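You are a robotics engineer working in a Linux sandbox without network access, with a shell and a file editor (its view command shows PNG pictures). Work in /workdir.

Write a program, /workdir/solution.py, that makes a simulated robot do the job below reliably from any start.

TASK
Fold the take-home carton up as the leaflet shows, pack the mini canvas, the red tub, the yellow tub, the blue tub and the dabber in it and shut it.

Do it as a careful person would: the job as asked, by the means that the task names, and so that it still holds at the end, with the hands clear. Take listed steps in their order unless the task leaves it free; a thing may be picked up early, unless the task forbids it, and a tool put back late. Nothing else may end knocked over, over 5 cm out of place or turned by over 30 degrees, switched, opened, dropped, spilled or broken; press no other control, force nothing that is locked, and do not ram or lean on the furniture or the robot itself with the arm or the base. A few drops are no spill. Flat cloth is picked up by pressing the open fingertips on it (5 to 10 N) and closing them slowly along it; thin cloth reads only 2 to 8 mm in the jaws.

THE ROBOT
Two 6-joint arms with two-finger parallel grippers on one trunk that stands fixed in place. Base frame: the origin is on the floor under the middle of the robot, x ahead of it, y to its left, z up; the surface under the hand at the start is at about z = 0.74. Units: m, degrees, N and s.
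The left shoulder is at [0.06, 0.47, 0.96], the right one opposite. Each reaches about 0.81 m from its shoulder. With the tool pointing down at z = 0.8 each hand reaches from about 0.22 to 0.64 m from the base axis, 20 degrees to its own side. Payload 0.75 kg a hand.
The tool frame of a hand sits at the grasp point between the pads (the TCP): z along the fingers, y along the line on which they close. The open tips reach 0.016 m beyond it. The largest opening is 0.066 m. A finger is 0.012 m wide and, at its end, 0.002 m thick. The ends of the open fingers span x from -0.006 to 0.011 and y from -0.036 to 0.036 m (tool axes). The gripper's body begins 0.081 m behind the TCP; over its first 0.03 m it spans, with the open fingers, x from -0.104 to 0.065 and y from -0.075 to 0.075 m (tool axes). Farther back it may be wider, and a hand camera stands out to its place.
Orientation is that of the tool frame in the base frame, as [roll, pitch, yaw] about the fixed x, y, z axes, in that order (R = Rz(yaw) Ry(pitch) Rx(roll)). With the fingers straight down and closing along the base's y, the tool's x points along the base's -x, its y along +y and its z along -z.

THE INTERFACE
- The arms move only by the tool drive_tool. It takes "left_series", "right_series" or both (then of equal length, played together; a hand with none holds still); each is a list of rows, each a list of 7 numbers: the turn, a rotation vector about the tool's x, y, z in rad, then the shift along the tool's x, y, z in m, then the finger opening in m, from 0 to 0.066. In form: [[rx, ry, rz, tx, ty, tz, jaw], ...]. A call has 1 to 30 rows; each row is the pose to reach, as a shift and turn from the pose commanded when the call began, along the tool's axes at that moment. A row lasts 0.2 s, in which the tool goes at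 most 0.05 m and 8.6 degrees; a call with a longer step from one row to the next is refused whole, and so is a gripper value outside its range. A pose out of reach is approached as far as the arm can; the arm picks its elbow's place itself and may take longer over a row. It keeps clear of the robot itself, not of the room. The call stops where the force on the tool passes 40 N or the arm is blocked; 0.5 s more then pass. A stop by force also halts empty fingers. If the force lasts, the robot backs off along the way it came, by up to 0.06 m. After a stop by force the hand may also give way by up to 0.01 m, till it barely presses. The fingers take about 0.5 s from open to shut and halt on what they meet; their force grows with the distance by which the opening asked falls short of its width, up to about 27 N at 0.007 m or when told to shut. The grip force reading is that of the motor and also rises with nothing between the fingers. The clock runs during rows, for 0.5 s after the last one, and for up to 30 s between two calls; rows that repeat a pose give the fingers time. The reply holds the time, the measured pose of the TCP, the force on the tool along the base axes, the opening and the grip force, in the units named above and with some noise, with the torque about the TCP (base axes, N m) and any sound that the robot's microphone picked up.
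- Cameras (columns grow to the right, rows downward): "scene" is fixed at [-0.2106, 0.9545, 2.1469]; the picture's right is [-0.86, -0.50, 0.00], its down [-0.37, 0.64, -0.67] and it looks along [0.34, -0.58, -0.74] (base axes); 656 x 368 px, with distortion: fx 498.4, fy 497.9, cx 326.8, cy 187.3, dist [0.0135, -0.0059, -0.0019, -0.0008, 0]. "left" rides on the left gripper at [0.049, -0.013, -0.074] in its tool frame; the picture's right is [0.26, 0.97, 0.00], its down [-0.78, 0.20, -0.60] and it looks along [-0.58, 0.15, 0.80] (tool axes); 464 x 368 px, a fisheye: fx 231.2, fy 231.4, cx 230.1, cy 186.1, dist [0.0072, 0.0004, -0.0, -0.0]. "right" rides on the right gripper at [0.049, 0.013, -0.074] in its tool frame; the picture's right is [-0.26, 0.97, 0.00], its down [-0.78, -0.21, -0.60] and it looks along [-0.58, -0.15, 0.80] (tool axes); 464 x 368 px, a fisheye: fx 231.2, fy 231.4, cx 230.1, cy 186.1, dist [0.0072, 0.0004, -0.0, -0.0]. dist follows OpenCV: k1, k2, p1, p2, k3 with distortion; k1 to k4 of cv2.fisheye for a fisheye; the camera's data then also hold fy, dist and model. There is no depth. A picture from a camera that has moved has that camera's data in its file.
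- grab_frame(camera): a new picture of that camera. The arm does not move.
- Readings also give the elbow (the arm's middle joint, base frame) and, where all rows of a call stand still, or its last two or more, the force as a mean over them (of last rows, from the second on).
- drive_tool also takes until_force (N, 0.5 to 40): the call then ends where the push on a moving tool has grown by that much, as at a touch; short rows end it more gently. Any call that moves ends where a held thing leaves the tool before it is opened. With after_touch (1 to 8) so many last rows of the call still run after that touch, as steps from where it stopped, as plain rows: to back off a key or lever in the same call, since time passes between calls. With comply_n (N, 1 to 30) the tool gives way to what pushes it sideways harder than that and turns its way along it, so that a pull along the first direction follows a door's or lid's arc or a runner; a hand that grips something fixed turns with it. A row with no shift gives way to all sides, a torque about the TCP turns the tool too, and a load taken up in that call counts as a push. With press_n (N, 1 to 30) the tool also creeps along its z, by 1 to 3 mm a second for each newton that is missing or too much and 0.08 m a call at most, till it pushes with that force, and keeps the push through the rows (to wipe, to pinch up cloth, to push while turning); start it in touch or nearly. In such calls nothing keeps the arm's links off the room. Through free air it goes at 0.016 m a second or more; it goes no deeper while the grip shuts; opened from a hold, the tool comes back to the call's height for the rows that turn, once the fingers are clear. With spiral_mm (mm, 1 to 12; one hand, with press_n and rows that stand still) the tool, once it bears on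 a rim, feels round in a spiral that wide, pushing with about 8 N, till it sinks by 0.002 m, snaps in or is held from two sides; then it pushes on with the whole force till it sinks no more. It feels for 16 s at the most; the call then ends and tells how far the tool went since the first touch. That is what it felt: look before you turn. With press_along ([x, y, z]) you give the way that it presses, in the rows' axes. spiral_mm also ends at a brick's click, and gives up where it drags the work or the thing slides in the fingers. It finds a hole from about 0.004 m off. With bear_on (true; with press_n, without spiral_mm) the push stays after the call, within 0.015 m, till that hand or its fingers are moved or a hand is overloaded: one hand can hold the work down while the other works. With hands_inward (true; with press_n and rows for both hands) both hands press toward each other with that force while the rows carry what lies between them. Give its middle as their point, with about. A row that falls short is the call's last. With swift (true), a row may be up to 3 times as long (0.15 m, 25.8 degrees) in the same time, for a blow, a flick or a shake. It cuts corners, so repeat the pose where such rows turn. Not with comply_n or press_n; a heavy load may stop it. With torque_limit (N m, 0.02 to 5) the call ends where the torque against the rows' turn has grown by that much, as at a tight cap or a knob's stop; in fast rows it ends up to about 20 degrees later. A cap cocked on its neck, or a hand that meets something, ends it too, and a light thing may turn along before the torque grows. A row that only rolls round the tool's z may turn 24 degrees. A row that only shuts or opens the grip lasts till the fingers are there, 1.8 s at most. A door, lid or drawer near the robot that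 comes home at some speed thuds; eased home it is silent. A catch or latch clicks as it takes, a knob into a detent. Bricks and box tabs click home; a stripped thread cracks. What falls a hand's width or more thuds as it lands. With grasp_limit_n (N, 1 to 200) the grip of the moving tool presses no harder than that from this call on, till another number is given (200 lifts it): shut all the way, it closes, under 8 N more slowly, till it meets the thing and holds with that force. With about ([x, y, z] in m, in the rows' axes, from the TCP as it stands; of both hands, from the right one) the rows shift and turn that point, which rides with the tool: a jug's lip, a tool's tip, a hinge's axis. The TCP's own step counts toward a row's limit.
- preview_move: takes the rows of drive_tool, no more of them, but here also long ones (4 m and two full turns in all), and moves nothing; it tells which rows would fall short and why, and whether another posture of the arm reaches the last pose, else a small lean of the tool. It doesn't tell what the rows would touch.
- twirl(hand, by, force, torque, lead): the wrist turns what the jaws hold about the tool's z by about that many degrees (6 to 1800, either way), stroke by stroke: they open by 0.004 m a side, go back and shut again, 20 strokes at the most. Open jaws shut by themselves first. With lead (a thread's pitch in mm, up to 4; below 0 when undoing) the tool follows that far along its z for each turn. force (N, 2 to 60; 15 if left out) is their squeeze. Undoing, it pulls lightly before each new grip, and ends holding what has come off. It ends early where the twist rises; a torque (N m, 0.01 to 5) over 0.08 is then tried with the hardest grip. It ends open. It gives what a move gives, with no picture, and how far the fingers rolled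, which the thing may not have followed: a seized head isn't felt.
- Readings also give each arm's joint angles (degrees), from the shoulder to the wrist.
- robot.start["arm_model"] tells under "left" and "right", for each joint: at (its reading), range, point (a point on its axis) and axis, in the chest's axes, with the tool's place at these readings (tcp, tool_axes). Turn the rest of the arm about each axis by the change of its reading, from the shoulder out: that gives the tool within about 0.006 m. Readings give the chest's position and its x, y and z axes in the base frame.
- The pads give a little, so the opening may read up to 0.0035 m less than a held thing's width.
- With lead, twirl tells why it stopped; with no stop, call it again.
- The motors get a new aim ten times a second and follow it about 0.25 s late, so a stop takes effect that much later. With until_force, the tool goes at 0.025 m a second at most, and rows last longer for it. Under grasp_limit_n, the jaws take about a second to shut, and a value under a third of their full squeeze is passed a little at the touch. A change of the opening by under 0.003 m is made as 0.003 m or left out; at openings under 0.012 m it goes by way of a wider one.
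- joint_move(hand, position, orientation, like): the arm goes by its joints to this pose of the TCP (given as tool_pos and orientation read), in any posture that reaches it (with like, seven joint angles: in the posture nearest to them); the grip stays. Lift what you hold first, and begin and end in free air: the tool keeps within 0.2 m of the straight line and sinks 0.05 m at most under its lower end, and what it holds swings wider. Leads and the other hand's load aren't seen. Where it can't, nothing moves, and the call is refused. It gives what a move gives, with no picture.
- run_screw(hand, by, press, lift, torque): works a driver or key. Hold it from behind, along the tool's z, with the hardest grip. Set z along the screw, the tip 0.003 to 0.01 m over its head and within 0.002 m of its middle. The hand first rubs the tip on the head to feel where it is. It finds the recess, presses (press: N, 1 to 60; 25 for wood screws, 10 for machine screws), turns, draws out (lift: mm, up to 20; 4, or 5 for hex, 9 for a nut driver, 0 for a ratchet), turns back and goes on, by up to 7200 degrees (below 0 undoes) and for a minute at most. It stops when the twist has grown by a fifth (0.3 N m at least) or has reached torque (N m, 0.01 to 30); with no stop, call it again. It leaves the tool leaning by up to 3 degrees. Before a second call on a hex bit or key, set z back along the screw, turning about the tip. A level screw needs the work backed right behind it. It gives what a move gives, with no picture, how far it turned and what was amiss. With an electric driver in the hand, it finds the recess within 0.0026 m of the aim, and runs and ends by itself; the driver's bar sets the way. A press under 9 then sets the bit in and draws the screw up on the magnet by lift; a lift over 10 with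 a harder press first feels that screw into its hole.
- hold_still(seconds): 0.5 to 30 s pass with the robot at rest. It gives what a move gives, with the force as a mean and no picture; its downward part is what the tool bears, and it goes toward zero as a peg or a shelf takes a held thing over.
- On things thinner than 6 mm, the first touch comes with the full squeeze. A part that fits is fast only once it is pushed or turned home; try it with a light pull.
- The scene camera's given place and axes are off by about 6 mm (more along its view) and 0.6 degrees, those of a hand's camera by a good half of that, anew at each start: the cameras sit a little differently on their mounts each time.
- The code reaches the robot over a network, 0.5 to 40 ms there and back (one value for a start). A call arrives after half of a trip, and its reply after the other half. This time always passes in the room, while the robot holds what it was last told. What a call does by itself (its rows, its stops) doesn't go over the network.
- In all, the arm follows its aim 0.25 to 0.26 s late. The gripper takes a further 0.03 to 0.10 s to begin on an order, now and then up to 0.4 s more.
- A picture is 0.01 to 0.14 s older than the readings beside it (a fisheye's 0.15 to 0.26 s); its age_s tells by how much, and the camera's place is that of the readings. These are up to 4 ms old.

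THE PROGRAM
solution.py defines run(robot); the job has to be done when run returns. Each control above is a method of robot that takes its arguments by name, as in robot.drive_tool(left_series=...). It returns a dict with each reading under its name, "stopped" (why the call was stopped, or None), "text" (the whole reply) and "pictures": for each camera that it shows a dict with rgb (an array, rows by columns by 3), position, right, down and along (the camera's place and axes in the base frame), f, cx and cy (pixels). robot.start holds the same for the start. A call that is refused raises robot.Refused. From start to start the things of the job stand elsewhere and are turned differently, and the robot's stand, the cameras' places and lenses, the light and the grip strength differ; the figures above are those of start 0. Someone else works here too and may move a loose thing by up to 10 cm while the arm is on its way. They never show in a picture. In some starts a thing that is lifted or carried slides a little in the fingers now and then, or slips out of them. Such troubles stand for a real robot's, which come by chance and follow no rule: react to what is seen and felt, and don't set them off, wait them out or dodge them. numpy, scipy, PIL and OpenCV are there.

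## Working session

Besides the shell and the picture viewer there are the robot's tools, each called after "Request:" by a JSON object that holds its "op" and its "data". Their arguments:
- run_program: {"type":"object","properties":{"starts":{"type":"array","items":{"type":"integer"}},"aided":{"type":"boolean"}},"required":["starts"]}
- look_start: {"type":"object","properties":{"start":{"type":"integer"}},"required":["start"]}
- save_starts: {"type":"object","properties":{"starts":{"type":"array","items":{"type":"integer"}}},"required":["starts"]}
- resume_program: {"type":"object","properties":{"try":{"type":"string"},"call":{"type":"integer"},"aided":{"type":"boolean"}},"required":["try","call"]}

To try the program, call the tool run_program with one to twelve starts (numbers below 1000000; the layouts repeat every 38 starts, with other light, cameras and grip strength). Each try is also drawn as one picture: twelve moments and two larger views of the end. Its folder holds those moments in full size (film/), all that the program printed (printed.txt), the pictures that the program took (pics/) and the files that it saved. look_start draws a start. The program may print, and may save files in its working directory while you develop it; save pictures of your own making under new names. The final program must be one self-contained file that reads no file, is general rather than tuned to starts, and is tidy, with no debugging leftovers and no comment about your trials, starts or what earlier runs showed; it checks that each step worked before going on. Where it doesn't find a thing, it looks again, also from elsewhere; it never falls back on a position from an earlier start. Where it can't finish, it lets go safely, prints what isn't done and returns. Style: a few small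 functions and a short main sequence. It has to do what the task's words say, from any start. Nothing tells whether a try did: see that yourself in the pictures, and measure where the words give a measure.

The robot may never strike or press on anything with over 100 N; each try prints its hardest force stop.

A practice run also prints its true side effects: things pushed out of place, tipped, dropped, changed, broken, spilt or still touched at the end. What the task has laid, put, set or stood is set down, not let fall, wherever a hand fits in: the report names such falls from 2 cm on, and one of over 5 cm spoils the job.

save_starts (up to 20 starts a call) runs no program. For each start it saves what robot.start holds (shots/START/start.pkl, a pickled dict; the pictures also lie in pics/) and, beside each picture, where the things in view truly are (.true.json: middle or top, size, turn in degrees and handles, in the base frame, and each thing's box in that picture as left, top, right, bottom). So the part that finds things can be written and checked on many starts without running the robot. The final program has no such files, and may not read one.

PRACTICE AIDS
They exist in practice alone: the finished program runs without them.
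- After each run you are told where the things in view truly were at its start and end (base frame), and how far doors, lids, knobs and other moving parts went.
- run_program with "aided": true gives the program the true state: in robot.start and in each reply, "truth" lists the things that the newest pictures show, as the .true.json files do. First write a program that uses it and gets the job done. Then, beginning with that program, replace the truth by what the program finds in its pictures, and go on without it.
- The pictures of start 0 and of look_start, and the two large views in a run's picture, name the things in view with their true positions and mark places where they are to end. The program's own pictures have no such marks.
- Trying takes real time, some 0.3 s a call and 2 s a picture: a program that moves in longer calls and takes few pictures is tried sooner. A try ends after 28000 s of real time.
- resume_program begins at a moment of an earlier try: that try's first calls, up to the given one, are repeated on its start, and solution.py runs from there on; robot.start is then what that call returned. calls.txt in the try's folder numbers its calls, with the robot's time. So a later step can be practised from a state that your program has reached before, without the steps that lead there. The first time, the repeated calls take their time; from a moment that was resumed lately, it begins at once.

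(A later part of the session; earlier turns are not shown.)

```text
truly, at the start (base frame, m): take-home carton middle [0.495, -0.158, 0.741], turned 17.0 degrees; mini canvas middle [0.442, -0.446, 0.754], turned 69.0 degrees; take-home carton inside top [0.494, -0.156, 0.743], turned 17.0 degrees; red tub middle [0.41, 0.275, 0.756], turned -89.0 degrees; yellow tub middle [0.482, 0.277, 0.756], turned -49.0 degrees; blue tub middle [0.554, 0.279, 0.756], turned -9.0 degrees; dabber middle [0.548, -0.492, 0.754], turned 159.0 degrees; take-home carton lid flap middle [0.394, 0.174, 0.741], turned to 0.0 degrees (shut 90.0, open 0.0); take-home carton left lid wing middle [0.324, 0.041, 0.741], turned to 0.0 degrees (shut 90.0, open 0.0); take-home carton lid middle [0.426, 0.068, 0.741], turned to 0.0 degrees (shut 90.0, open 0.0); take-home carton left side middle [0.384, -0.191, 0.741], turned to 0.0 degrees (shut 90.0, open 0.0); take-home carton left front ear middle [0.42, -0.309, 0.741], turned to -0.0 degrees (shut 90.0, open 0.0); take-home carton front wall middle [0.53, -0.273, 0.741], turned to -0.0 degrees (shut 90.0, open 0.0); take-home carton right lid wing middle [0.526, 0.102, 0.741], turned to 0.0 degrees (shut 90.0, open 0.0); take-home carton wall top middle [0.538, -0.299, 0.741], turned to -0.0 degrees (shut 90.0, open 0.0); take-home carton left back ear middle [0.349, -0.076, 0.741], turned to 0.0 degrees (shut 90.0, open 0.0)
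truly, at the end (base frame, m): take-home carton inside top [0.38, -0.083, 0.743], turned 3.0 degrees; take-home carton wall top middle [0.385, -0.178, 0.79], turned to 80.3 degrees (shut 90.0, open 0.0); take-home carton front wall middle [0.385, -0.181, 0.766], turned to 89.5 degrees (shut 90.0, open 0.0); take-home carton inner wall middle [0.385, -0.174, 0.767], turned to 98.7 degrees (shut 90.0, open 0.0); tub board middle [0.49, 0.289, 0.749], turned -90.0 degrees; canvas board middle [0.498, -0.467, 0.749], turned 69.0 degrees; take-home carton left side middle [0.289, -0.09, 0.766], turned to 89.6 degrees (shut 90.0, open 0.0); take-home carton left lid wing middle [0.295, -0.085, 0.767], turned to 95.4 degrees (shut 90.0, open 0.0); take-home carton lid middle [0.38, -0.078, 0.786], turned to 94.5 degrees (shut 90.0, open 0.0); take-home carton right side middle [0.472, -0.08, 0.766], turned to 89.6 degrees (shut 90.0, open 0.0); take-home carton back wall middle [0.375, 0.013, 0.766], turned to 87.5 degrees (shut 90.0, open 0.0); take-home carton left back ear middle [0.311, 0.005, 0.766], turned to 89.4 degrees (shut 90.0, open 0.0)
truly, parts that move: take-home carton lid flap turns from 90 (shut) to 0 (open) degrees: 0 at the start, 0 to 118.8 on the way, 85.2 at the end; take-home carton left lid wing turns from 90 (shut) to 0 (open) degrees: 0 at the start, -0.4 to 172 on the way, 95.4 at the end; take-home carton lid turns from 90 (shut) to 0 (open) degrees: 0 at the start, -1.2 to 94.6 on the way, 94.5 at the end; take-home carton left side turns from 90 (shut) to 0 (open) degrees: 0 at the start, -0.3 to 141.5 on the way, 89.6 at the end; take-home carton left front ear turns from 90 (shut) to 0 (open) degrees: -0 at the start, -14.5 to 137.2 on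 the way, 89.6 at the end; take-home carton front wall turns from 90 (shut) to 0 (open) degrees: -0 at the start, -0 to 91.6 on the way, 89.5 at the end; take-home carton right lid wing turns from 90 (shut) to 0 (open) degrees: 0 at the start, 0 to 172 on the way, 95.8 at the end; take-home carton wall top turns from 90 (shut) to 0 (open) degrees: -0 at the start, -0.1 to 101 on the way, 80.3 at the end

start 93: the program ran to its end; ended at 995 s after 795 calls; force stops 4, the hardest at 40 N; side effects: none; picture: runs/056_start93/film.png
truly, at the start (base frame, m): take-home carton middle [0.426, -0.073, 0.741], turned -15.0 degrees; mini canvas middle [0.581, -0.421, 0.754], turned -121.0 degrees; take-home carton inside top [0.426, -0.072, 0.743], turned -15.0 degrees; red tub middle [0.502, 0.498, 0.756], turned 132.0 degrees; yellow tub middle [0.448, 0.45, 0.756], turned 172.0 degrees; blue tub middle [0.395, 0.402, 0.756], turned -148.0 degrees; dabber middle [0.485, -0.358, 0.754], turned -31.0 degrees; take-home carton left lid wing middle [0.385, 0.185, 0.741], turned to 0.0 degrees (shut 90.0, open 0.0); take-home carton lid middle [0.487, 0.155, 0.741], turned to 0.0 degrees (shut 90.0, open 0.0); take-home carton left side middle [0.314, -0.044, 0.741], turned to 0.0 degrees (shut 90.0, open 0.0); take-home carton left back ear middle [0.345, 0.073, 0.741], turned to 0.0 degrees (shut 90.0, open 0.0); take-home carton left front ear middle [0.283, -0.162, 0.741], turned to -0.0 degrees (shut 90.0, open 0.0); take-home carton front wall middle [0.395, -0.19, 0.741], turned to -0.0 degrees (shut 90.0, open 0.0); take-home carton lid flap middle [0.515, 0.262, 0.741], turned to 0.0 degrees (shut 90.0, open 0.0); take-home carton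 wall top middle [0.388, -0.216, 0.741], turned to -0.0 degrees (shut 90.0, open 0.0); take-home carton back wall middle [0.457, 0.043, 0.741], turned to -0.0 degrees (shut 90.0, open 0.0)
truly, at the end (base frame, m): take-home carton middle [0.374, -0.09, 0.741], turned 3.0 degrees; take-home carton inside top [0.374, -0.089, 0.743], turned 3.0 degrees; take-home carton wall top middle [0.38, -0.184, 0.79], turned to 83.5 degrees (shut 90.0, open 0.0); take-home carton front wall middle [0.38, -0.187, 0.766], turned to 89.4 degrees (shut 90.0, open 0.0); take-home carton inner wall middle [0.379, -0.18, 0.767], turned to 95.6 degrees (shut 90.0, open 0.0); tub board middle [0.448, 0.439, 0.749], turned 132.0 degrees; take-home carton left side middle [0.283, -0.096, 0.766], turned to 89.6 degrees (shut 90.0, open 0.0); take-home carton left lid wing middle [0.289, -0.091, 0.767], turned to 94.9 degrees (shut 90.0, open 0.0); take-home carton lid middle [0.374, -0.083, 0.786], turned to 94.5 degrees (shut 90.0, open 0.0); canvas board middle [0.545, -0.401, 0.749], turned -122.0 degrees; take-home carton right side middle [0.466, -0.085, 0.766], turned to 89.6 degrees (shut 90.0, open 0.0); take-home carton back wall middle [0.369, 0.007, 0.766], turned to 87.5 degrees (shut 90.0, open 0.0); take-home carton left back ear middle [0.304, -0.001, 0.766], turned to 89.6 degrees (shut 90.0, open 0.0)
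truly, parts that move: take-home carton left lid wing turns from 90 (shut) to 0 (open) degrees: 0 at the start, 0 to 172 on the way, 94.9 at the end; take-home carton lid turns from 90 (shut) to 0 (open) degrees: 0 at the start, -2.1 to 94.5 on the way, 94.5 at the end; take-home carton left side turns from 90 (shut) to 0 (open) degrees: 0 at the start, 0 to 142.8 on the way, 89.6 at the end; take-home carton left back ear turns from 90 (shut) to 0 (open) degrees: 0 at the start, -18.1 to 172 on the way, 89.6 at the end; take-home carton left front ear turns from 90 (shut) to 0 (open) degrees: -0 at the start, -18.2 to 138.9 on the way, 89.6 at the end; take-home carton front wall turns from 90 (shut) to 0 (open) degrees: -0 at the start, -0 to 92.7 on the way, 89.4 at the end; take-home carton lid flap turns from 90 (shut) to 0 (open) degrees: 0 at the start, 0 to 120 on the way, 85.2 at the end; take-home carton wall top turns from 90 (shut) to 0 (open) degrees: -0 at the start, -0.6 to 107.2 on the way, 83.5 at the end

start 94: the program ran to its end; ended at 858 s after 686 calls; force stops 0; side effects: none; picture: runs/056_start94/film.png
truly, at the start (base frame, m): take-home carton middle [0.378, -0.072, 0.741], turned 6.0 degrees; mini canvas middle [0.502, -0.435, 0.754], turned -124.0 degrees; take-home carton inside top [0.378, -0.07, 0.743], turned 6.0 degrees; red tub middle [0.416, 0.445, 0.756], turned -112.0 degrees; yellow tub middle [0.483, 0.418, 0.756], turned -72.0 degrees; blue tub middle [0.549, 0.391, 0.756], turned -32.0 degrees; dabber middle [0.41, -0.366, 0.754], turned -34.0 degrees; take-home carton lid flap middle [0.342, 0.274, 0.741], turned to 0.0 degrees (shut 90.0, open 0.0); take-home carton lid middle [0.354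, 0.163, 0.741], turned to -0.0 degrees (shut 90.0, open 0.0); take-home carton right lid wing middle [0.458, 0.178, 0.741], turned to 0.0 degrees (shut 90.0, open 0.0); take-home carton left lid wing middle [0.248, 0.155, 0.741], turned to 0.0 degrees (shut 90.0, open 0.0); take-home carton left side middle [0.263, -0.084, 0.741], turned to -0.0 degrees (shut 90.0, open 0.0); take-home carton front wall middle [0.391, -0.192, 0.741], turned to -0.0 degrees (shut 90.0, open 0.0); take-home carton back wall middle [0.366, 0.048, 0.741], turned to -0.0 degrees (shut 90.0, open 0.0); take-home carton left front ear middle [0.276, -0.206, 0.741], turned to -0.0 degrees (shut 90.0, open 0.0); take-home carton wall top middle [0.394, -0.219, 0.741], turned to -0.0 degrees (shut 90.0, open 0.0)
truly, at the end (base frame, m): take-home carton middle [0.37, -0.087, 0.741], turned 0.0 degrees; take-home carton inside top [0.37, -0.085, 0.743], turned 0.0 degrees; take-home carton wall top middle [0.371, -0.18, 0.79], turned to 82.1 degrees (shut 90.0, open 0.0); take-home carton front wall middle [0.371, -0.184, 0.766], turned to 89.5 degrees (shut 90.0, open 0.0); take-home carton inner wall middle [0.371, -0.176, 0.767], turned to 96.9 degrees (shut 90.0, open 0.0); canvas board middle [0.454, -0.402, 0.749], turned -125.0 degrees; tub board middle [0.493, 0.422, 0.749], turned -112.0 degrees; take-home carton lid middle [0.37, -0.08, 0.786], turned to 94.5 degrees (shut 90.0, open 0.0); take-home carton left side middle [0.279, -0.087, 0.766], turned to 89.7 degrees (shut 90.0, open 0.0); take-home carton left lid wing middle [0.285, -0.082, 0.767], turned to 95.4 degrees (shut 90.0, open 0.0); take-home carton right side middle [0.462, -0.087, 0.766], turned to 89.6 degrees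 (shut 90.0, open 0.0); take-home carton back wall middle [0.37, 0.011, 0.766], turned to 87.5 degrees (shut 90.0, open 0.0); take-home carton left back ear middle [0.306, 0.007, 0.766], turned to 89.4 degrees (shut 90.0, open 0.0)
truly, parts that move: take-home carton lid flap turns from 90 (shut) to 0 (open) degrees: 0 at the start, 0 to 121.4 on the way, 85.2 at the end; take-home carton lid turns from 90 (shut) to 0 (open) degrees: -0 at the start, -2.1 to 94.5 on the way, 94.5 at the end; take-home carton right lid wing turns from 90 (shut) to 0 (open) degrees: 0 at the start, 0 to 172 on the way, 95.1 at the end; take-home carton left lid wing turns from 90 (shut) to 0 (open) degrees: 0 at the start, 0 to 172 on the way, 95.4 at the end; take-home carton left side turns from 90 (shut) to 0 (open) degrees: -0 at the start, -0 to 139.1 on the way, 89.7 at the end; take-home carton front wall turns from 90 (shut) to 0 (open) degrees: -0 at the start, -0 to 91.8 on the way, 89.5 at the end; take-home carton back wall turns from 90 (shut) to 0 (open) degrees: -0 at the start, -0.9 to 90.8 on the way, 87.5 at the end; take-home carton left front ear turns from 90 (shut) to 0 (open) degrees: -0 at the start, -9.6 to 138.3 on the way, 89.6 at the end

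start 95: the program ran to its end; ended at 857 s after 685 calls; force stops 1, the hardest at 40 N; side effects: none; picture: runs/056_start95/film.png
truly, at the start (base frame, m): take-home carton middle [0.436, -0.06, 0.741], turned -1.0 degrees; mini canvas middle [0.614, -0.393, 0.754], turned -74.0 degrees; take-home carton inside top [0.436, -0.059, 0.743], turned -1.0 degrees; red tub middle [0.341, 0.364, 0.756], turned -64.0 degrees; yellow tub middle [0.406, 0.395, 0.756], turned -24.0 degrees; blue tub middle [0.471, 0.427, 0.756], turned 16.0 degrees; dabber middle [0.502, -0.42, 0.754], turned 16.0 degrees; take-home carton lid flap middle [0.44, 0.287, 0.741], turned to 0.0 degrees (shut 90.0, open 0.0); take-home carton lid middle [0.439, 0.176, 0.741], turned to 0.0 degrees (shut 90.0, open 0.0); take-home carton left lid wing middle [0.333, 0.18, 0.741], turned to 0.0 degrees (shut 90.0, open 0.0); take-home carton left side middle [0.32, -0.059, 0.741], turned to 0.0 degrees (shut 90.0, open 0.0); take-home carton left front ear middle [0.319, -0.182, 0.741], turned to -0.0 degrees (shut 90.0, open 0.0); take-home carton right lid wing middle [0.545, 0.178, 0.741], turned to 0.0 degrees (shut 90.0, open 0.0); tub board middle [0.41, 0.406, 0.749], turned -64.0 degrees; take-home carton front wall middle [0.434, -0.181, 0.741], turned to -0.0 degrees (shut 90.0, open 0.0); take-home carton wall top middle [0.434, -0.209, 0.741], turned to -0.0 degrees (shut 90.0, open 0.0)
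truly, at the end (base frame, m): take-home carton inside top [0.397, -0.088, 0.743], turned 1.0 degrees; tub board middle [0.414, 0.403, 0.749], turned -62.0 degrees; take-home carton wall top middle [0.399, -0.184, 0.79], turned to 83.0 degrees (shut 90.0, open 0.0); take-home carton front wall middle [0.399, -0.187, 0.766], turned to 89.4 degrees (shut 90.0, open 0.0); take-home carton inner wall middle [0.398, -0.18, 0.767], turned to 96.1 degrees (shut 90.0, open 0.0); take-home carton left side middle [0.305, -0.092, 0.766], turned to 89.6 degrees (shut 90.0, open 0.0); take-home carton left lid wing middle [0.311, -0.087, 0.767], turned to 94.6 degrees (shut 90.0, open 0.0); take-home carton lid middle [0.397, -0.083, 0.786], turned to 94.4 degrees (shut 90.0, open 0.0); canvas board middle [0.558, -0.409, 0.749], turned -74.0 degrees; take-home carton right side middle [0.488, -0.088, 0.766], turned to 89.6 degrees (shut 90.0, open 0.0); take-home carton left back ear middle [0.33, 0.002, 0.766], turned to 90.4 degrees (shut 90.0, open 0.0); take-home carton back wall middle [0.395, 0.008, 0.766], turned to 87.6 degrees (shut 90.0, open 0.0)
truly, parts that move: take-home carton lid flap turns from 90 (shut) to 0 (open) degrees: 0 at the start, 0 to 120.8 on the way, 85.3 at the end; take-home carton lid turns from 90 (shut) to 0 (open) degrees: 0 at the start, -1.1 to 94.4 on the way, 94.4 at the end; take-home carton left lid wing turns from 90 (shut) to 0 (open) degrees: 0 at the start, 0 to 172 on the way, 94.6 at the end; take-home carton left side turns from 90 (shut) to 0 (open) degrees: 0 at the start, 0 to 141.6 on the way, 89.6 at the end; take-home carton left front ear turns from 90 (shut) to 0 (open) degrees: -0 at the start, -14.8 to 138.8 on the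 way, 89.6 at the end; take-home carton right lid wing turns from 90 (shut) to 0 (open) degrees: 0 at the start, -0.1 to 172 on the way, 95.6 at the end; take-home carton front wall turns from 90 (shut) to 0 (open) degrees: -0 at the start, -0 to 94.1 on the way, 89.4 at the end; take-home carton wall top turns from 90 (shut) to 0 (open) degrees: -0 at the start, -0 to 109.4 on the way, 83 at the end

start 83: the program ran to its end; ended at 889 s after 692 calls; force stops 0; side effects: none; picture: runs/056_start83/film.png
truly, at the start (base frame, m): take-home carton middle [0.465, -0.055, 0.741], turned 29.0 degrees; mini canvas middle [0.42, -0.318, 0.754], turned 60.0 degrees; take-home carton inside top [0.464, -0.053, 0.743], turned 29.0 degrees; red tub middle [0.566, 0.543, 0.756], turned 127.0 degrees; yellow tub middle [0.508, 0.499, 0.756], turned 167.0 degrees; blue tub middle [0.451, 0.455, 0.756], turned -153.0 degrees; dabber middle [0.518, -0.379, 0.754], turned 150.0 degrees; take-home carton left side middle [0.364, -0.111, 0.741], turned to 0.0 degrees (shut 90.0, open 0.0); take-home carton left back ear middle [0.305, -0.007, 0.741], turned to 0.0 degrees (shut 90.0, open 0.0); take-home carton left front ear middle [0.424, -0.218, 0.741], turned to -0.0 degrees (shut 90.0, open 0.0); take-home carton back wall middle [0.406, 0.05, 0.741], turned to -0.0 degrees (shut 90.0, open 0.0); take-home carton lid middle [0.349, 0.151, 0.741], turned to -0.0 degrees (shut 90.0, open 0.0); take-home carton front wall middle [0.524, -0.16, 0.741], turned to -0.0 degrees (shut 90.0, open 0.0); take-home carton left lid wing middle [0.255, 0.102, 0.741], turned to 0.0 degrees (shut 90.0, open 0.0); take-home carton lid flap middle [0.295,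 0.248, 0.741], turned to 0.0 degrees (shut 90.0, open 0.0); take-home carton wall top middle [0.537, -0.184, 0.741], turned to -0.0 degrees (shut 90.0, open 0.0)
truly, at the end (base frame, m): take-home carton middle [0.374, -0.087, 0.741], turned 2.0 degrees; take-home carton inside top [0.374, -0.085, 0.743], turned 2.0 degrees; take-home carton wall top middle [0.377, -0.18, 0.79], turned to 81.1 degrees (shut 90.0, open 0.0); take-home carton front wall middle [0.377, -0.184, 0.766], turned to 89.5 degrees (shut 90.0, open 0.0); canvas board middle [0.468, -0.351, 0.749], turned 63.0 degrees; take-home carton inner wall middle [0.377, -0.177, 0.767], turned to 97.9 degrees (shut 90.0, open 0.0); take-home carton lid middle [0.374, -0.08, 0.786], turned to 94.5 degrees (shut 90.0, open 0.0); take-home carton left side middle [0.283, -0.09, 0.766], turned to 89.9 degrees (shut 90.0, open 0.0); tub board middle [0.507, 0.488, 0.749], turned 127.0 degrees; take-home carton left lid wing middle [0.288, -0.085, 0.767], turned to 94.3 degrees (shut 90.0, open 0.0); take-home carton right side middle [0.466, -0.084, 0.766], turned to 89.6 degrees (shut 90.0, open 0.0); take-home carton back wall middle [0.371, 0.011, 0.766], turned to 87.5 degrees (shut 90.0, open 0.0); take-home carton left back ear middle [0.307, 0.004, 0.765], turned to 89.4 degrees (shut 90.0, open 0.0)
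truly, parts that move: take-home carton left side turns from 90 (shut) to 0 (open) degrees: 0 at the start, 0 to 139.9 on the way, 89.9 at the end; take-home carton left back ear turns from 90 (shut) to 0 (open) degrees: 0 at the start, -11.3 to 172 on the way, 89.4 at the end; take-home carton left front ear turns from 90 (shut) to 0 (open) degrees: -0 at the start, -11.3 to 137.8 on the way, 89.6 at the end; take-home carton back wall turns from 90 (shut) to 0 (open) degrees: -0 at the start, -1.1 to 90.8 on the way, 87.5 at the end; take-home carton lid turns from 90 (shut) to 0 (open) degrees: -0 at the start, -1.9 to 94.6 on the way, 94.5 at the end; take-home carton front wall turns from 90 (shut) to 0 (open) degrees: -0 at the start, -0 to 91.7 on the way, 89.5 at the end; take-home carton left lid wing turns from 90 (shut) to 0 (open) degrees: 0 at the start, -0.1 to 172 on the way, 94.3 at the end; take-home carton lid flap turns from 90 (shut) to 0 (open) degrees: 0 at the start, 0 to 121.5 on the way, 85.2 at the end

start 81: the program ran to its end; ended at 1383 s after 1180 calls; force stops 1, the hardest at 40 N; side effects: none; picture: runs/056_start81/film.png
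truly, at the start (base frame, m): take-home carton middle [0.474, -0.113, 0.741], turned 0.0 degrees; mini canvas middle [0.42, -0.383, 0.754], turned 2.0 degrees; take-home carton inside top [0.474, -0.111, 0.743], turned 0.0 degrees; red tub middle [0.386, 0.467, 0.756], turned 177.0 degrees; yellow tub middle [0.381, 0.395, 0.756], turned -143.0 degrees; blue tub middle [0.377, 0.324, 0.756], turned -103.0 degrees; dabber middle [0.42, -0.498, 0.754], turned 92.0 degrees; take-home carton left lid wing middle [0.37, 0.127, 0.741], turned to 0.0 degrees (shut 90.0, open 0.0); take-home carton left back ear middle [0.359, 0.008, 0.741], turned to 0.0 degrees (shut 90.0, open 0.0); take-home carton lid middle [0.475, 0.123, 0.741], turned to 0.0 degrees (shut 90.0, open 0.0); take-home carton lid flap middle [0.476, 0.234, 0.741], turned to 0.0 degrees (shut 90.0, open 0.0); take-home carton left side middle [0.358, -0.112, 0.741], turned to 0.0 degrees (shut 90.0, open 0.0); take-home carton back wall middle [0.475, 0.008, 0.741], turned to -0.0 degrees (shut 90.0, open 0.0); take-home carton left front ear middle [0.357, -0.235, 0.741], turned to -0.0 degrees (shut 90.0, open 0.0); tub board middle [0.389, 0.387, 0.749], turned 177.0 degrees; take-home carton right lid wing middle [0.581, 0.125, 0.741], turned to 0.0 degrees (shut 90.0, open 0.0)
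truly, at the end (base frame, m): take-home carton middle [0.32, -0.197, 0.741], turned 12.0 degrees; mini canvas middle [0.28, -0.226, 0.751], turned 18.0 degrees; take-home carton inside top [0.319, -0.195, 0.743], turned 12.0 degrees; red tub middle [0.379, -0.181, 0.753], turned 23.0 degrees; yellow tub middle [0.264, -0.143, 0.753], turned 158.0 degrees; blue tub middle [0.363, -0.124, 0.753], turned -117.0 degrees; dabber middle [0.428, -0.497, 0.754], turned 92.0 degrees; take-home carton wall top middle [0.34, -0.288, 0.79], turned to 80.4 degrees (shut 90.0, open 0.0); take-home carton front wall middle [0.34, -0.292, 0.766], turned to 89.5 degrees (shut 90.0, open 0.0); take-home carton inner wall middle [0.339, -0.285, 0.767], turned to 98.6 degrees (shut 90.0, open 0.0); take-home carton right front ear middle [0.401, -0.275, 0.766], turned to 89.6 degrees (shut 90.0, open 0.0); tub board middle [0.395, 0.402, 0.749], turned 179.0 degrees; take-home carton left side middle [0.23, -0.217, 0.766], turned to 88.6 degrees (shut 90.0, open 0.0); take-home carton right side middle [0.41, -0.177, 0.766], turned to 88.7 degrees (shut 90.0, open 0.0); canvas board middle [0.431, -0.442, 0.749], turned 2.0 degrees; take-home carton lid flap middle [0.258, 0.083, 0.885], turned to 70.5 degrees (shut 90.0, open 0.0)
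truly, parts that move: take-home carton left lid wing turns from 90 (shut) to 0 (open) degrees: 0 at the start, -0.3 to 172 on the way, 95.5 at the end; take-home carton left back ear turns from 90 (shut) to 0 (open) degrees: 0 at the start, -17.1 to 172 on the way, 85.9 at the end; take-home carton lid turns from 90 (shut) to 0 (open) degrees: 0 at the start, -2.2 to 12.7 on the way, -1.4 at the end; take-home carton lid flap turns from 90 (shut) to 0 (open) degrees: 0 at the start, 0 to 123.7 on the way, 70.5 at the end; take-home carton left side turns from 90 (shut) to 0 (open) degrees: 0 at the start, -1 to 142.4 on the way, 88.6 at the end; take-home carton back wall turns from 90 (shut) to 0 (open) degrees: -0 at the start, -0.2 to 90.7 on the way, 33.8 at the end; take-home carton left front ear turns from 90 (shut) to 0 (open) degrees: -0 at the start, -17.2 to 138.4 on the way, 89.9 at the end; take-home carton right lid wing turns from 90 (shut) to 0 (open) degrees: 0 at the start, 0 to 172 on the way, 96.2 at the end
```

```bash
cd /workdir && cp -r src old/src_056 && for s in 89 81; do echo "=== $s"; grep -E '^ACT|^MOVE|GAVEUP|DONE|UPSET|FINISHED|ERROR|thud' runs/056_start$s/log.txt | cut -c1-200; done
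```

```text
=== 89
MOVE slide [ 0.41 -0.11] -5
ACT sideR lift 5.2
ACT sideR lay 11.4
ACT sideL lift 4.6
ACT sideL lay 6.3
ACT fearR fold_ear 6.1
MOVE carry [ 0.385 -0.11 ] 6
ACT fearL fold_ear 5.8
ACT bearR fold_ear 3.7
MOVE carry [ 0.425 -0.11 ] 6
ACT bearL fold_ear 5.6
ACT front lift 7.1
ACT front crease_lip 4.1
ACT front roll_front 10.3
UPSET 347 stopped in row 2 (right hand): the force on the tool passed its limit at 40 N (the readings are from after the stop); the commanded pose is now the measured one
ACT front roll_front 7.3
DONE 0 483
ACT wingR lift 5.6
ACT wingR lay 4.3
MOVE carry [ 0.39  -0.135] -1
ACT wingL lift 5.0
ACT wingL lift 4.5
ACT wingL lay 4.9
ACT flap lift 4.5
ACT flap lay 3.7
DONE 1 762
MOVE carry [ 0.405 -0.085] 0
ACT back lift_lid 5.4
ACT back raise_back 2.1
DONE 2 822
ACT mini canvas search 4
GAVEUP the mini canvas is nowhere to be seen
=== 81
MOVE slide [ 0.38 -0.11] -5
UPSET 18 the carton does not look as expected
MOVE slide [ 0.38 -0.11] 5
ACT sideR lift 4.6
ACT sideR lay 11.7
MOVE carry [ 0.38 -0.11] 15
ACT sideL lift 4.8
ACT sideL lay 10.6
ACT fearR fold_ear 7.4
MOVE carry [ 0.42 -0.07] 36
ACT fearL fold_ear 7.6
ACT bearR fold_ear 8.8
MOVE carry [ 0.46 -0.09] 26
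ACT bearL fold_ear 4.4
ACT front lift 6.8
ACT front lift 7.7
ACT front lift 8.1
ACT front lift 5.4
ACT front lift 5.1
ACT front lift 5.2
ACT front lift 3.9
ACT front lift 4.9
UPSET 518 the carton does not look as expected
ACT front lift 4.3
ACT front lift 3.4
ACT front lift 2.8
MOVE carry [ 0.4 -0.1] 0
ACT front lift 4.6
ACT front crease_lip 1.4
ACT front roll_front 7.4
UPSET 732 stopped in row 2 (right hand): the force on the tool passed its limit at 40 N (the readings are from after the stop); the commanded pose is now the measured one
ACT front roll_front 7.1
DONE 0 893
MOVE carry [ 0.38  -0.115] -1
ACT wingR lift 6.5
ACT wingR lay 6.0
ACT wingL lift 1.9
UPSET 857 a pose was out of reach
ACT wingL lift 2.0
UPSET 871 a pose was out of reach
MOVE carry [ 0.4   -0.135] -1
ACT wingL lift 4.1
ACT wingL lay 9.6
ACT flap lift 5.6
ACT flap lay 5.0
DONE 1 1160
MOVE carry [ 0.4   -0.085] -10
ACT back lift_lid 6.8
ACT back raise_back 9.6
DONE 2 1222
ACT mini canvas search 4
ACT mini canvas pick 14.2
ACT mini canvas place 4
ACT red tub pick 6.9
ACT red tub place 4
ACT yellow tub pick 11.1
ACT yellow tub place 4
MOVE carry [ 0.38  -0.085] 0
ACT blue tub pick 4.9
ACT yellow tub place 4
ACT yellow tub pick 14.0
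ACT yellow tub place 4
UPSET 1130 the carton does not look as expected
   !! 1141 heard: thud
ACT mini canvas place 4
ACT mini canvas pick 11.6
ACT mini canvas search 4
GAVEUP the mini canvas is nowhere to be seen
```

```bash
cd /workdir && wc -l src/* && cat src/11_job.py
```

```text
    70 src/01_geo.py
    64 src/02_kin.py
    91 src/03_model.py
    92 src/04_view.py
   136 src/05_track.py
    92 src/06_find.py
   259 src/07_rig.py
   189 src/08_plan.py
   484 src/09_fold.py
   161 src/10_pack.py
   209 src/11_job.py
  1847 total
# ---------------------------------------------------------------- The job

GOOD, MOVE_COST, HOPELESS = 4, 2.5, -14

# For each flap the hand that folds it. Then, for lifting it and for laying it over: places along the crease for that hand,
# places for the other hand, and how far inside the crease that one holds.
FLAPS = dict(side=('right', ([-15], [-15, 0, 15], 134), ([-45, -60, -25], [40, 20, 60], 114)),
             wing=('left', ([220], [205, 190], 132), ([280, 295, 260], [195, 215, 175], 108)),
             flap=('left', ([0], [0, -20, 20], 145), ([0], [0], 145)),
             front=('right', ([0], [0, -20, 20], 140), ([-30, -45, -10], [55, 35, 75], 120)))


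def stand(rig, name):
    """The next action toward standing a flap up."""
    hand, *places = FLAPS[name.rstrip('LR')]
    action, (alongs, *hold) = (lay, places[1]) if rig.angle(name) > 38 else (lift, places[0])
    return action(rig, name, hand, alongs, (name, *hold))


def turn_in(rig, name):
    return fold_ear(rig, name, 'right' if name.startswith('fear') else 'left')


def make_front(rig, name):
    wall, lip = rig.angle(name), rig.angle('top', 'inner')
    if wall + lip < 36:
        return stand(rig, name)
    return crease_lip(rig) if lip < 42 - 6 * rig.tried['crease_lip'] else roll_front(rig)


def make_back(rig, name):
    flat = rig.angle(name, 'lid') < 5
    return lift_lid(rig) if rig.tried['held'] < 1 + flat * (1 + rig.tried['raise_back']) else raise_back(rig)


def stood(rig, name): return rig.angle(name) + 10 * (max(rig.angle(ear + name[-1]) for ear in ('fear', 'bear')) > 30)
def rolled(rig, name): return bool(rig.locked) or rig.tried['squeezed'] > 3 and rig.angle(name, 'top', 'inner') > 250
def lifted(rig, name): return rig.angle(name) + min(15, rig.angle('lid'))
def closed(rig, name): return min(rig.angle('back', name) - 90, rig.angle('back') + 4, rig.angle('flap') + 50)


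# A step takes actions till its progress reaches aim, or after some repeats least. It is taken up again if its progress
# falls below keep before its stage is over. home is where the carton best lies for it.
Step = collections.namedtuple('Step', 'what name action progress aim least keep home')
STAGES = [[*(Step('the sides', name, stand, stood, 76, 70, 68, (0.39, -0.11, 5)) for name in ('sideR', 'sideL')),
           *(Step('the ears', name, turn_in, Rig.angle, 60, 55, 45, (0.385, -0.07, 6)) for name in ('fearR', 'fearL')),
           *(Step('the ears', name, turn_in, Rig.angle, 84, 76, 0, (0.385, -0.07, 6)) for name in ('bearR', 'bearL')),
           Step('the front wall', 'front', make_front, rolled, 1, 1, 0, (0.4, -0.08, 0))],
          [*(Step('the wings', name, stand, Rig.angle, 88, 85, 80, (0.39, -0.135, -1)) for name in ('wingR', 'wingL')),
           Step('the flap', 'flap', stand, Rig.angle, 55, 50, 40, (0.39, -0.135, -1)),
           *(Step('the back wall', name, turn_in, Rig.angle, 80, 74, 70, (0.385, -0.085, 0)) for name in ('bearR', 'bearL'))],
          [Step('the back wall', 'back', make_back, lifted, 31, 27, 0, (0.385, -0.085, 0))],
          [Step('the ' + name, name, pack, packed, 1, 1, 1, (0.385, -0.085, 0)) for name in PLACES],
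          [Step('the lid', 'lid', shut, closed, 85, 83, 0, (0.385, -0.085, 0))]]


def survey(rig):
    """Finds the blank, the table's edge and the boards."""
    views = views_from(rig, STATIONS[1]) + views_from(rig, STATIONS[0])
    for hand, camera in rig.camera.items():
        camera.tint = table_tint([view for view in views if view.hand == hand])
    T = find(views[:2], carton_shape({}), np.array([0.43, -0.1, TABLE_Z]), 0.2, range(-48, 49, 4), 0.005)[1]
    rig.belief = rig.belief.placed(T)
    if not rig.adopt(views, [rig.belief]):
        recover(rig)
    rig.near_edge, rig.far_edge = table_edge(views), max(rig.far_edge, rig.belief.points()[:, 0].max() + 0.01)
    for view in views[2:]:
        score, T = find([view], [('board', BOARD)], [0.48, 0, TABLE_Z] + 0.41 * OUTWARD[view.hand], 0.22, range(0, 180, 6), 0.004)
        print(f' board {score:.2f}', T[:2, 3].round(3), round(yaw_of(T)), 'edge', round(rig.near_edge, 3)) #dev
        rig.boards += [T] * int(score > 0.25)


def suspected(rig, T):
    """The states in which the last action may have left a carton that lies at about T."""
    loose = rig.belief.placed(T, 0.008).guessing(rig.belief.angles(), 2.5)
    return [loose.guessing(outcome).guessing(rig.locked, 1.5) for outcome in (*filter(None, rig.outcomes), {})]


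def recover(rig):
    """Gets both hands clear, and finds the carton again from one station after another."""
    rig.retreat()
    for station in STATIONS[1:] + STATIONS[:1]:
        try:
            views, was = views_from(rig, station), rig.belief.carton()
        except Upset:
            rig.retreat()
            continue
        T = find(views, carton_shape(rig.belief.angles()), was[:3, 3], 0.15, yaw_of(was) + np.arange(-48, 49, 4), 0.005)[1]
        if rig.adopt(views, suspected(rig, was) + suspected(rig, T)):
            return
    raise GaveUp("the carton can't be made out")


def review(rig):
    """Lifts the hands off the carton and looks at what has become of it."""
    for hand in sorted(HANDS, key=lambda hand: norm(rig.arm[hand].push)):
        rig.withdraw([hand])
    views = rig.views(HANDS)
    if not rig.adopt(views, suspected(rig, rig.belief.carton())):
        raise Upset('the carton does not look as expected')
    before = rig.belief.angles() #dev
    rig.belief = rig.belief.mended(views, rig.locked)
    for n in HINGES: abs(before[n] - rig.angle(n)) > 6 and print('MENDED', n, round(before[n]), round(rig.angle(n)), rig.truth.get(n, {}).get('now')) #dev


def perform(rig, plan):
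    rig.doing = plan.__name__
    try:
        next(plan, None)
        if rig.outcomes:
            review(rig)
    except Upset as why:
        print('UPSET', rig.robot.n, why) #dev
        recover(rig)
    rig.report() #dev
    rig.tried[rig.doing] += bool(rig.outcomes)
    rig.outcomes = []


def rating(rig, plan):
    rig.doing = plan.__name__
    return next(plan)


def move_carton(rig, target):
    return (carry if max(rig.angle('sideL'), rig.angle('sideR')) > 55 else slide)(rig, target)


def better_place(rig, step, score):
    """A place near the step's home where its next action would go clearly better than here, if there is one.
    Where room is short, the card may nudge a board."""
    real, here = rig.belief, rig.belief.carton()
    card, home = apply(inv(here), real.points()[::5]), np.array([max(step.home[0], rig.near_edge + 0.09), *step.home[1:]])
    def at(cell): return on_table(*home + np.multiply(cell, [0.02, 0.02, 10]))
    def fits(T): return T[0, 3] > rig.near_edge + 0.05 and apply(T, card)[:, 0].max() < rig.far_edge
    def crowding(T): return max(0, 6 - min(rig.off_boards(apply(between(here, T, t), card)) for t in (0.6, 1))) / 5

    prices = {cell: crowding(at(cell)) for cell in itertools.product(range(-2, 4), range(-5, 6), range(-3, 4)) if fits(at(cell))}
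    cells, values, best = [cell for cell in prices if prices[cell] < 4.5], {}, (0, 0, 0)
    while cells and len(values) < (10 if max(score, values.get(best, score)) > -1 else 30) and values.get(best, -np.inf) < GOOD:
        cell = min(cells, key=lambda cell: norm(np.subtract(cell, best)) + 0.3 * norm(cell) + 0.4 * prices[cell])
        cells.remove(cell)
        rig.belief = real.placed(at(cell))
        value, rig.belief = rating(rig, step.action(rig, step.name)) - prices[cell], real
        values[cell] = min(value, rating(rig, move_carton(rig, at(cell))) + GOOD) if value > score + MOVE_COST else value
        best = max(values, key=values.get)
    print(f' here {score:.1f};', *(f'{cell} {value:.1f}'.replace(', ', ',') for cell, value in values.items())) #dev
    return at(best) if values.get(best, -np.inf) > score + MOVE_COST else None


def attempt(rig, step):
    """Takes a step's next action, after moving the carton if the arms can't do it well where it lies."""
    for may_move in (True, True, False):
        mark(rig, step) #dev
        plan = step.action(rig, step.name)
        score = rating(rig, plan)
        target = better_place(rig, step, score) if may_move and score < GOOD - MOVE_COST else None
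        if target is None:
            break
        move = move_carton(rig, target)
        rating(rig, move)
        print('MOVE', move.__name__, target[:2, 3].round(3), round(yaw_of(target))) #dev
        perform(rig, move)
    if score < HOPELESS:
        raise GaveUp(f'the hands have no way to get at {step.what}')
    print('ACT', step.name, plan.__name__, round(score, 1)) #dev
    perform(rig, plan)


def work_through(rig, stage):
    """Works at the first step of a stage that is not done, or has come undone, till none is left."""
    tried = collections.defaultdict(collections.Counter)
    while True:
        step = next((step for step in stage if step.progress(rig, step.name) < rig.bars.get(step, step.aim)), None)
        rig.bars.update({done: done.keep for done in stage[:stage.index(step) if step else None]})
        if step is None:
            return
        rig.tried = tried[step]
        if rig.tried['attempts'] >= 20:
            raise GaveUp(f'{step.what} failed time after time')
        rig.tried['attempts'] += 1
        attempt(rig, step)
        rig.bars[step] = np.interp(rig.tried[rig.doing], [1, 3], [step.aim, step.least])


def stand_back(rig):
    """Puts back whatever is still held, and parks the hands."""
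    try:
        for hand, arm in rig.arm.items():
            if arm.load:
                rig.travel({hand: raised(arm.load.taken_at, 50)})
                set_down(rig, hand, arm.load.taken_at)
        rig.withdraw()
        rig.travel({})
    except Upset:
        rig.retreat()


def run(robot):
    rig = Rig(robot)
    try:
        survey(rig)
        for stage in STAGES:
            work_through(rig, stage)
            rig.locked = TRAY
    except (GaveUp, Upset) as why:
        to_do = (step.what for stage in STAGES for step in stage if rig.bars.get(step) != step.keep)
        print(f'Stopped: {why}. Not done:', ', '.join(dict.fromkeys(to_do)))
    stand_back(rig)
```

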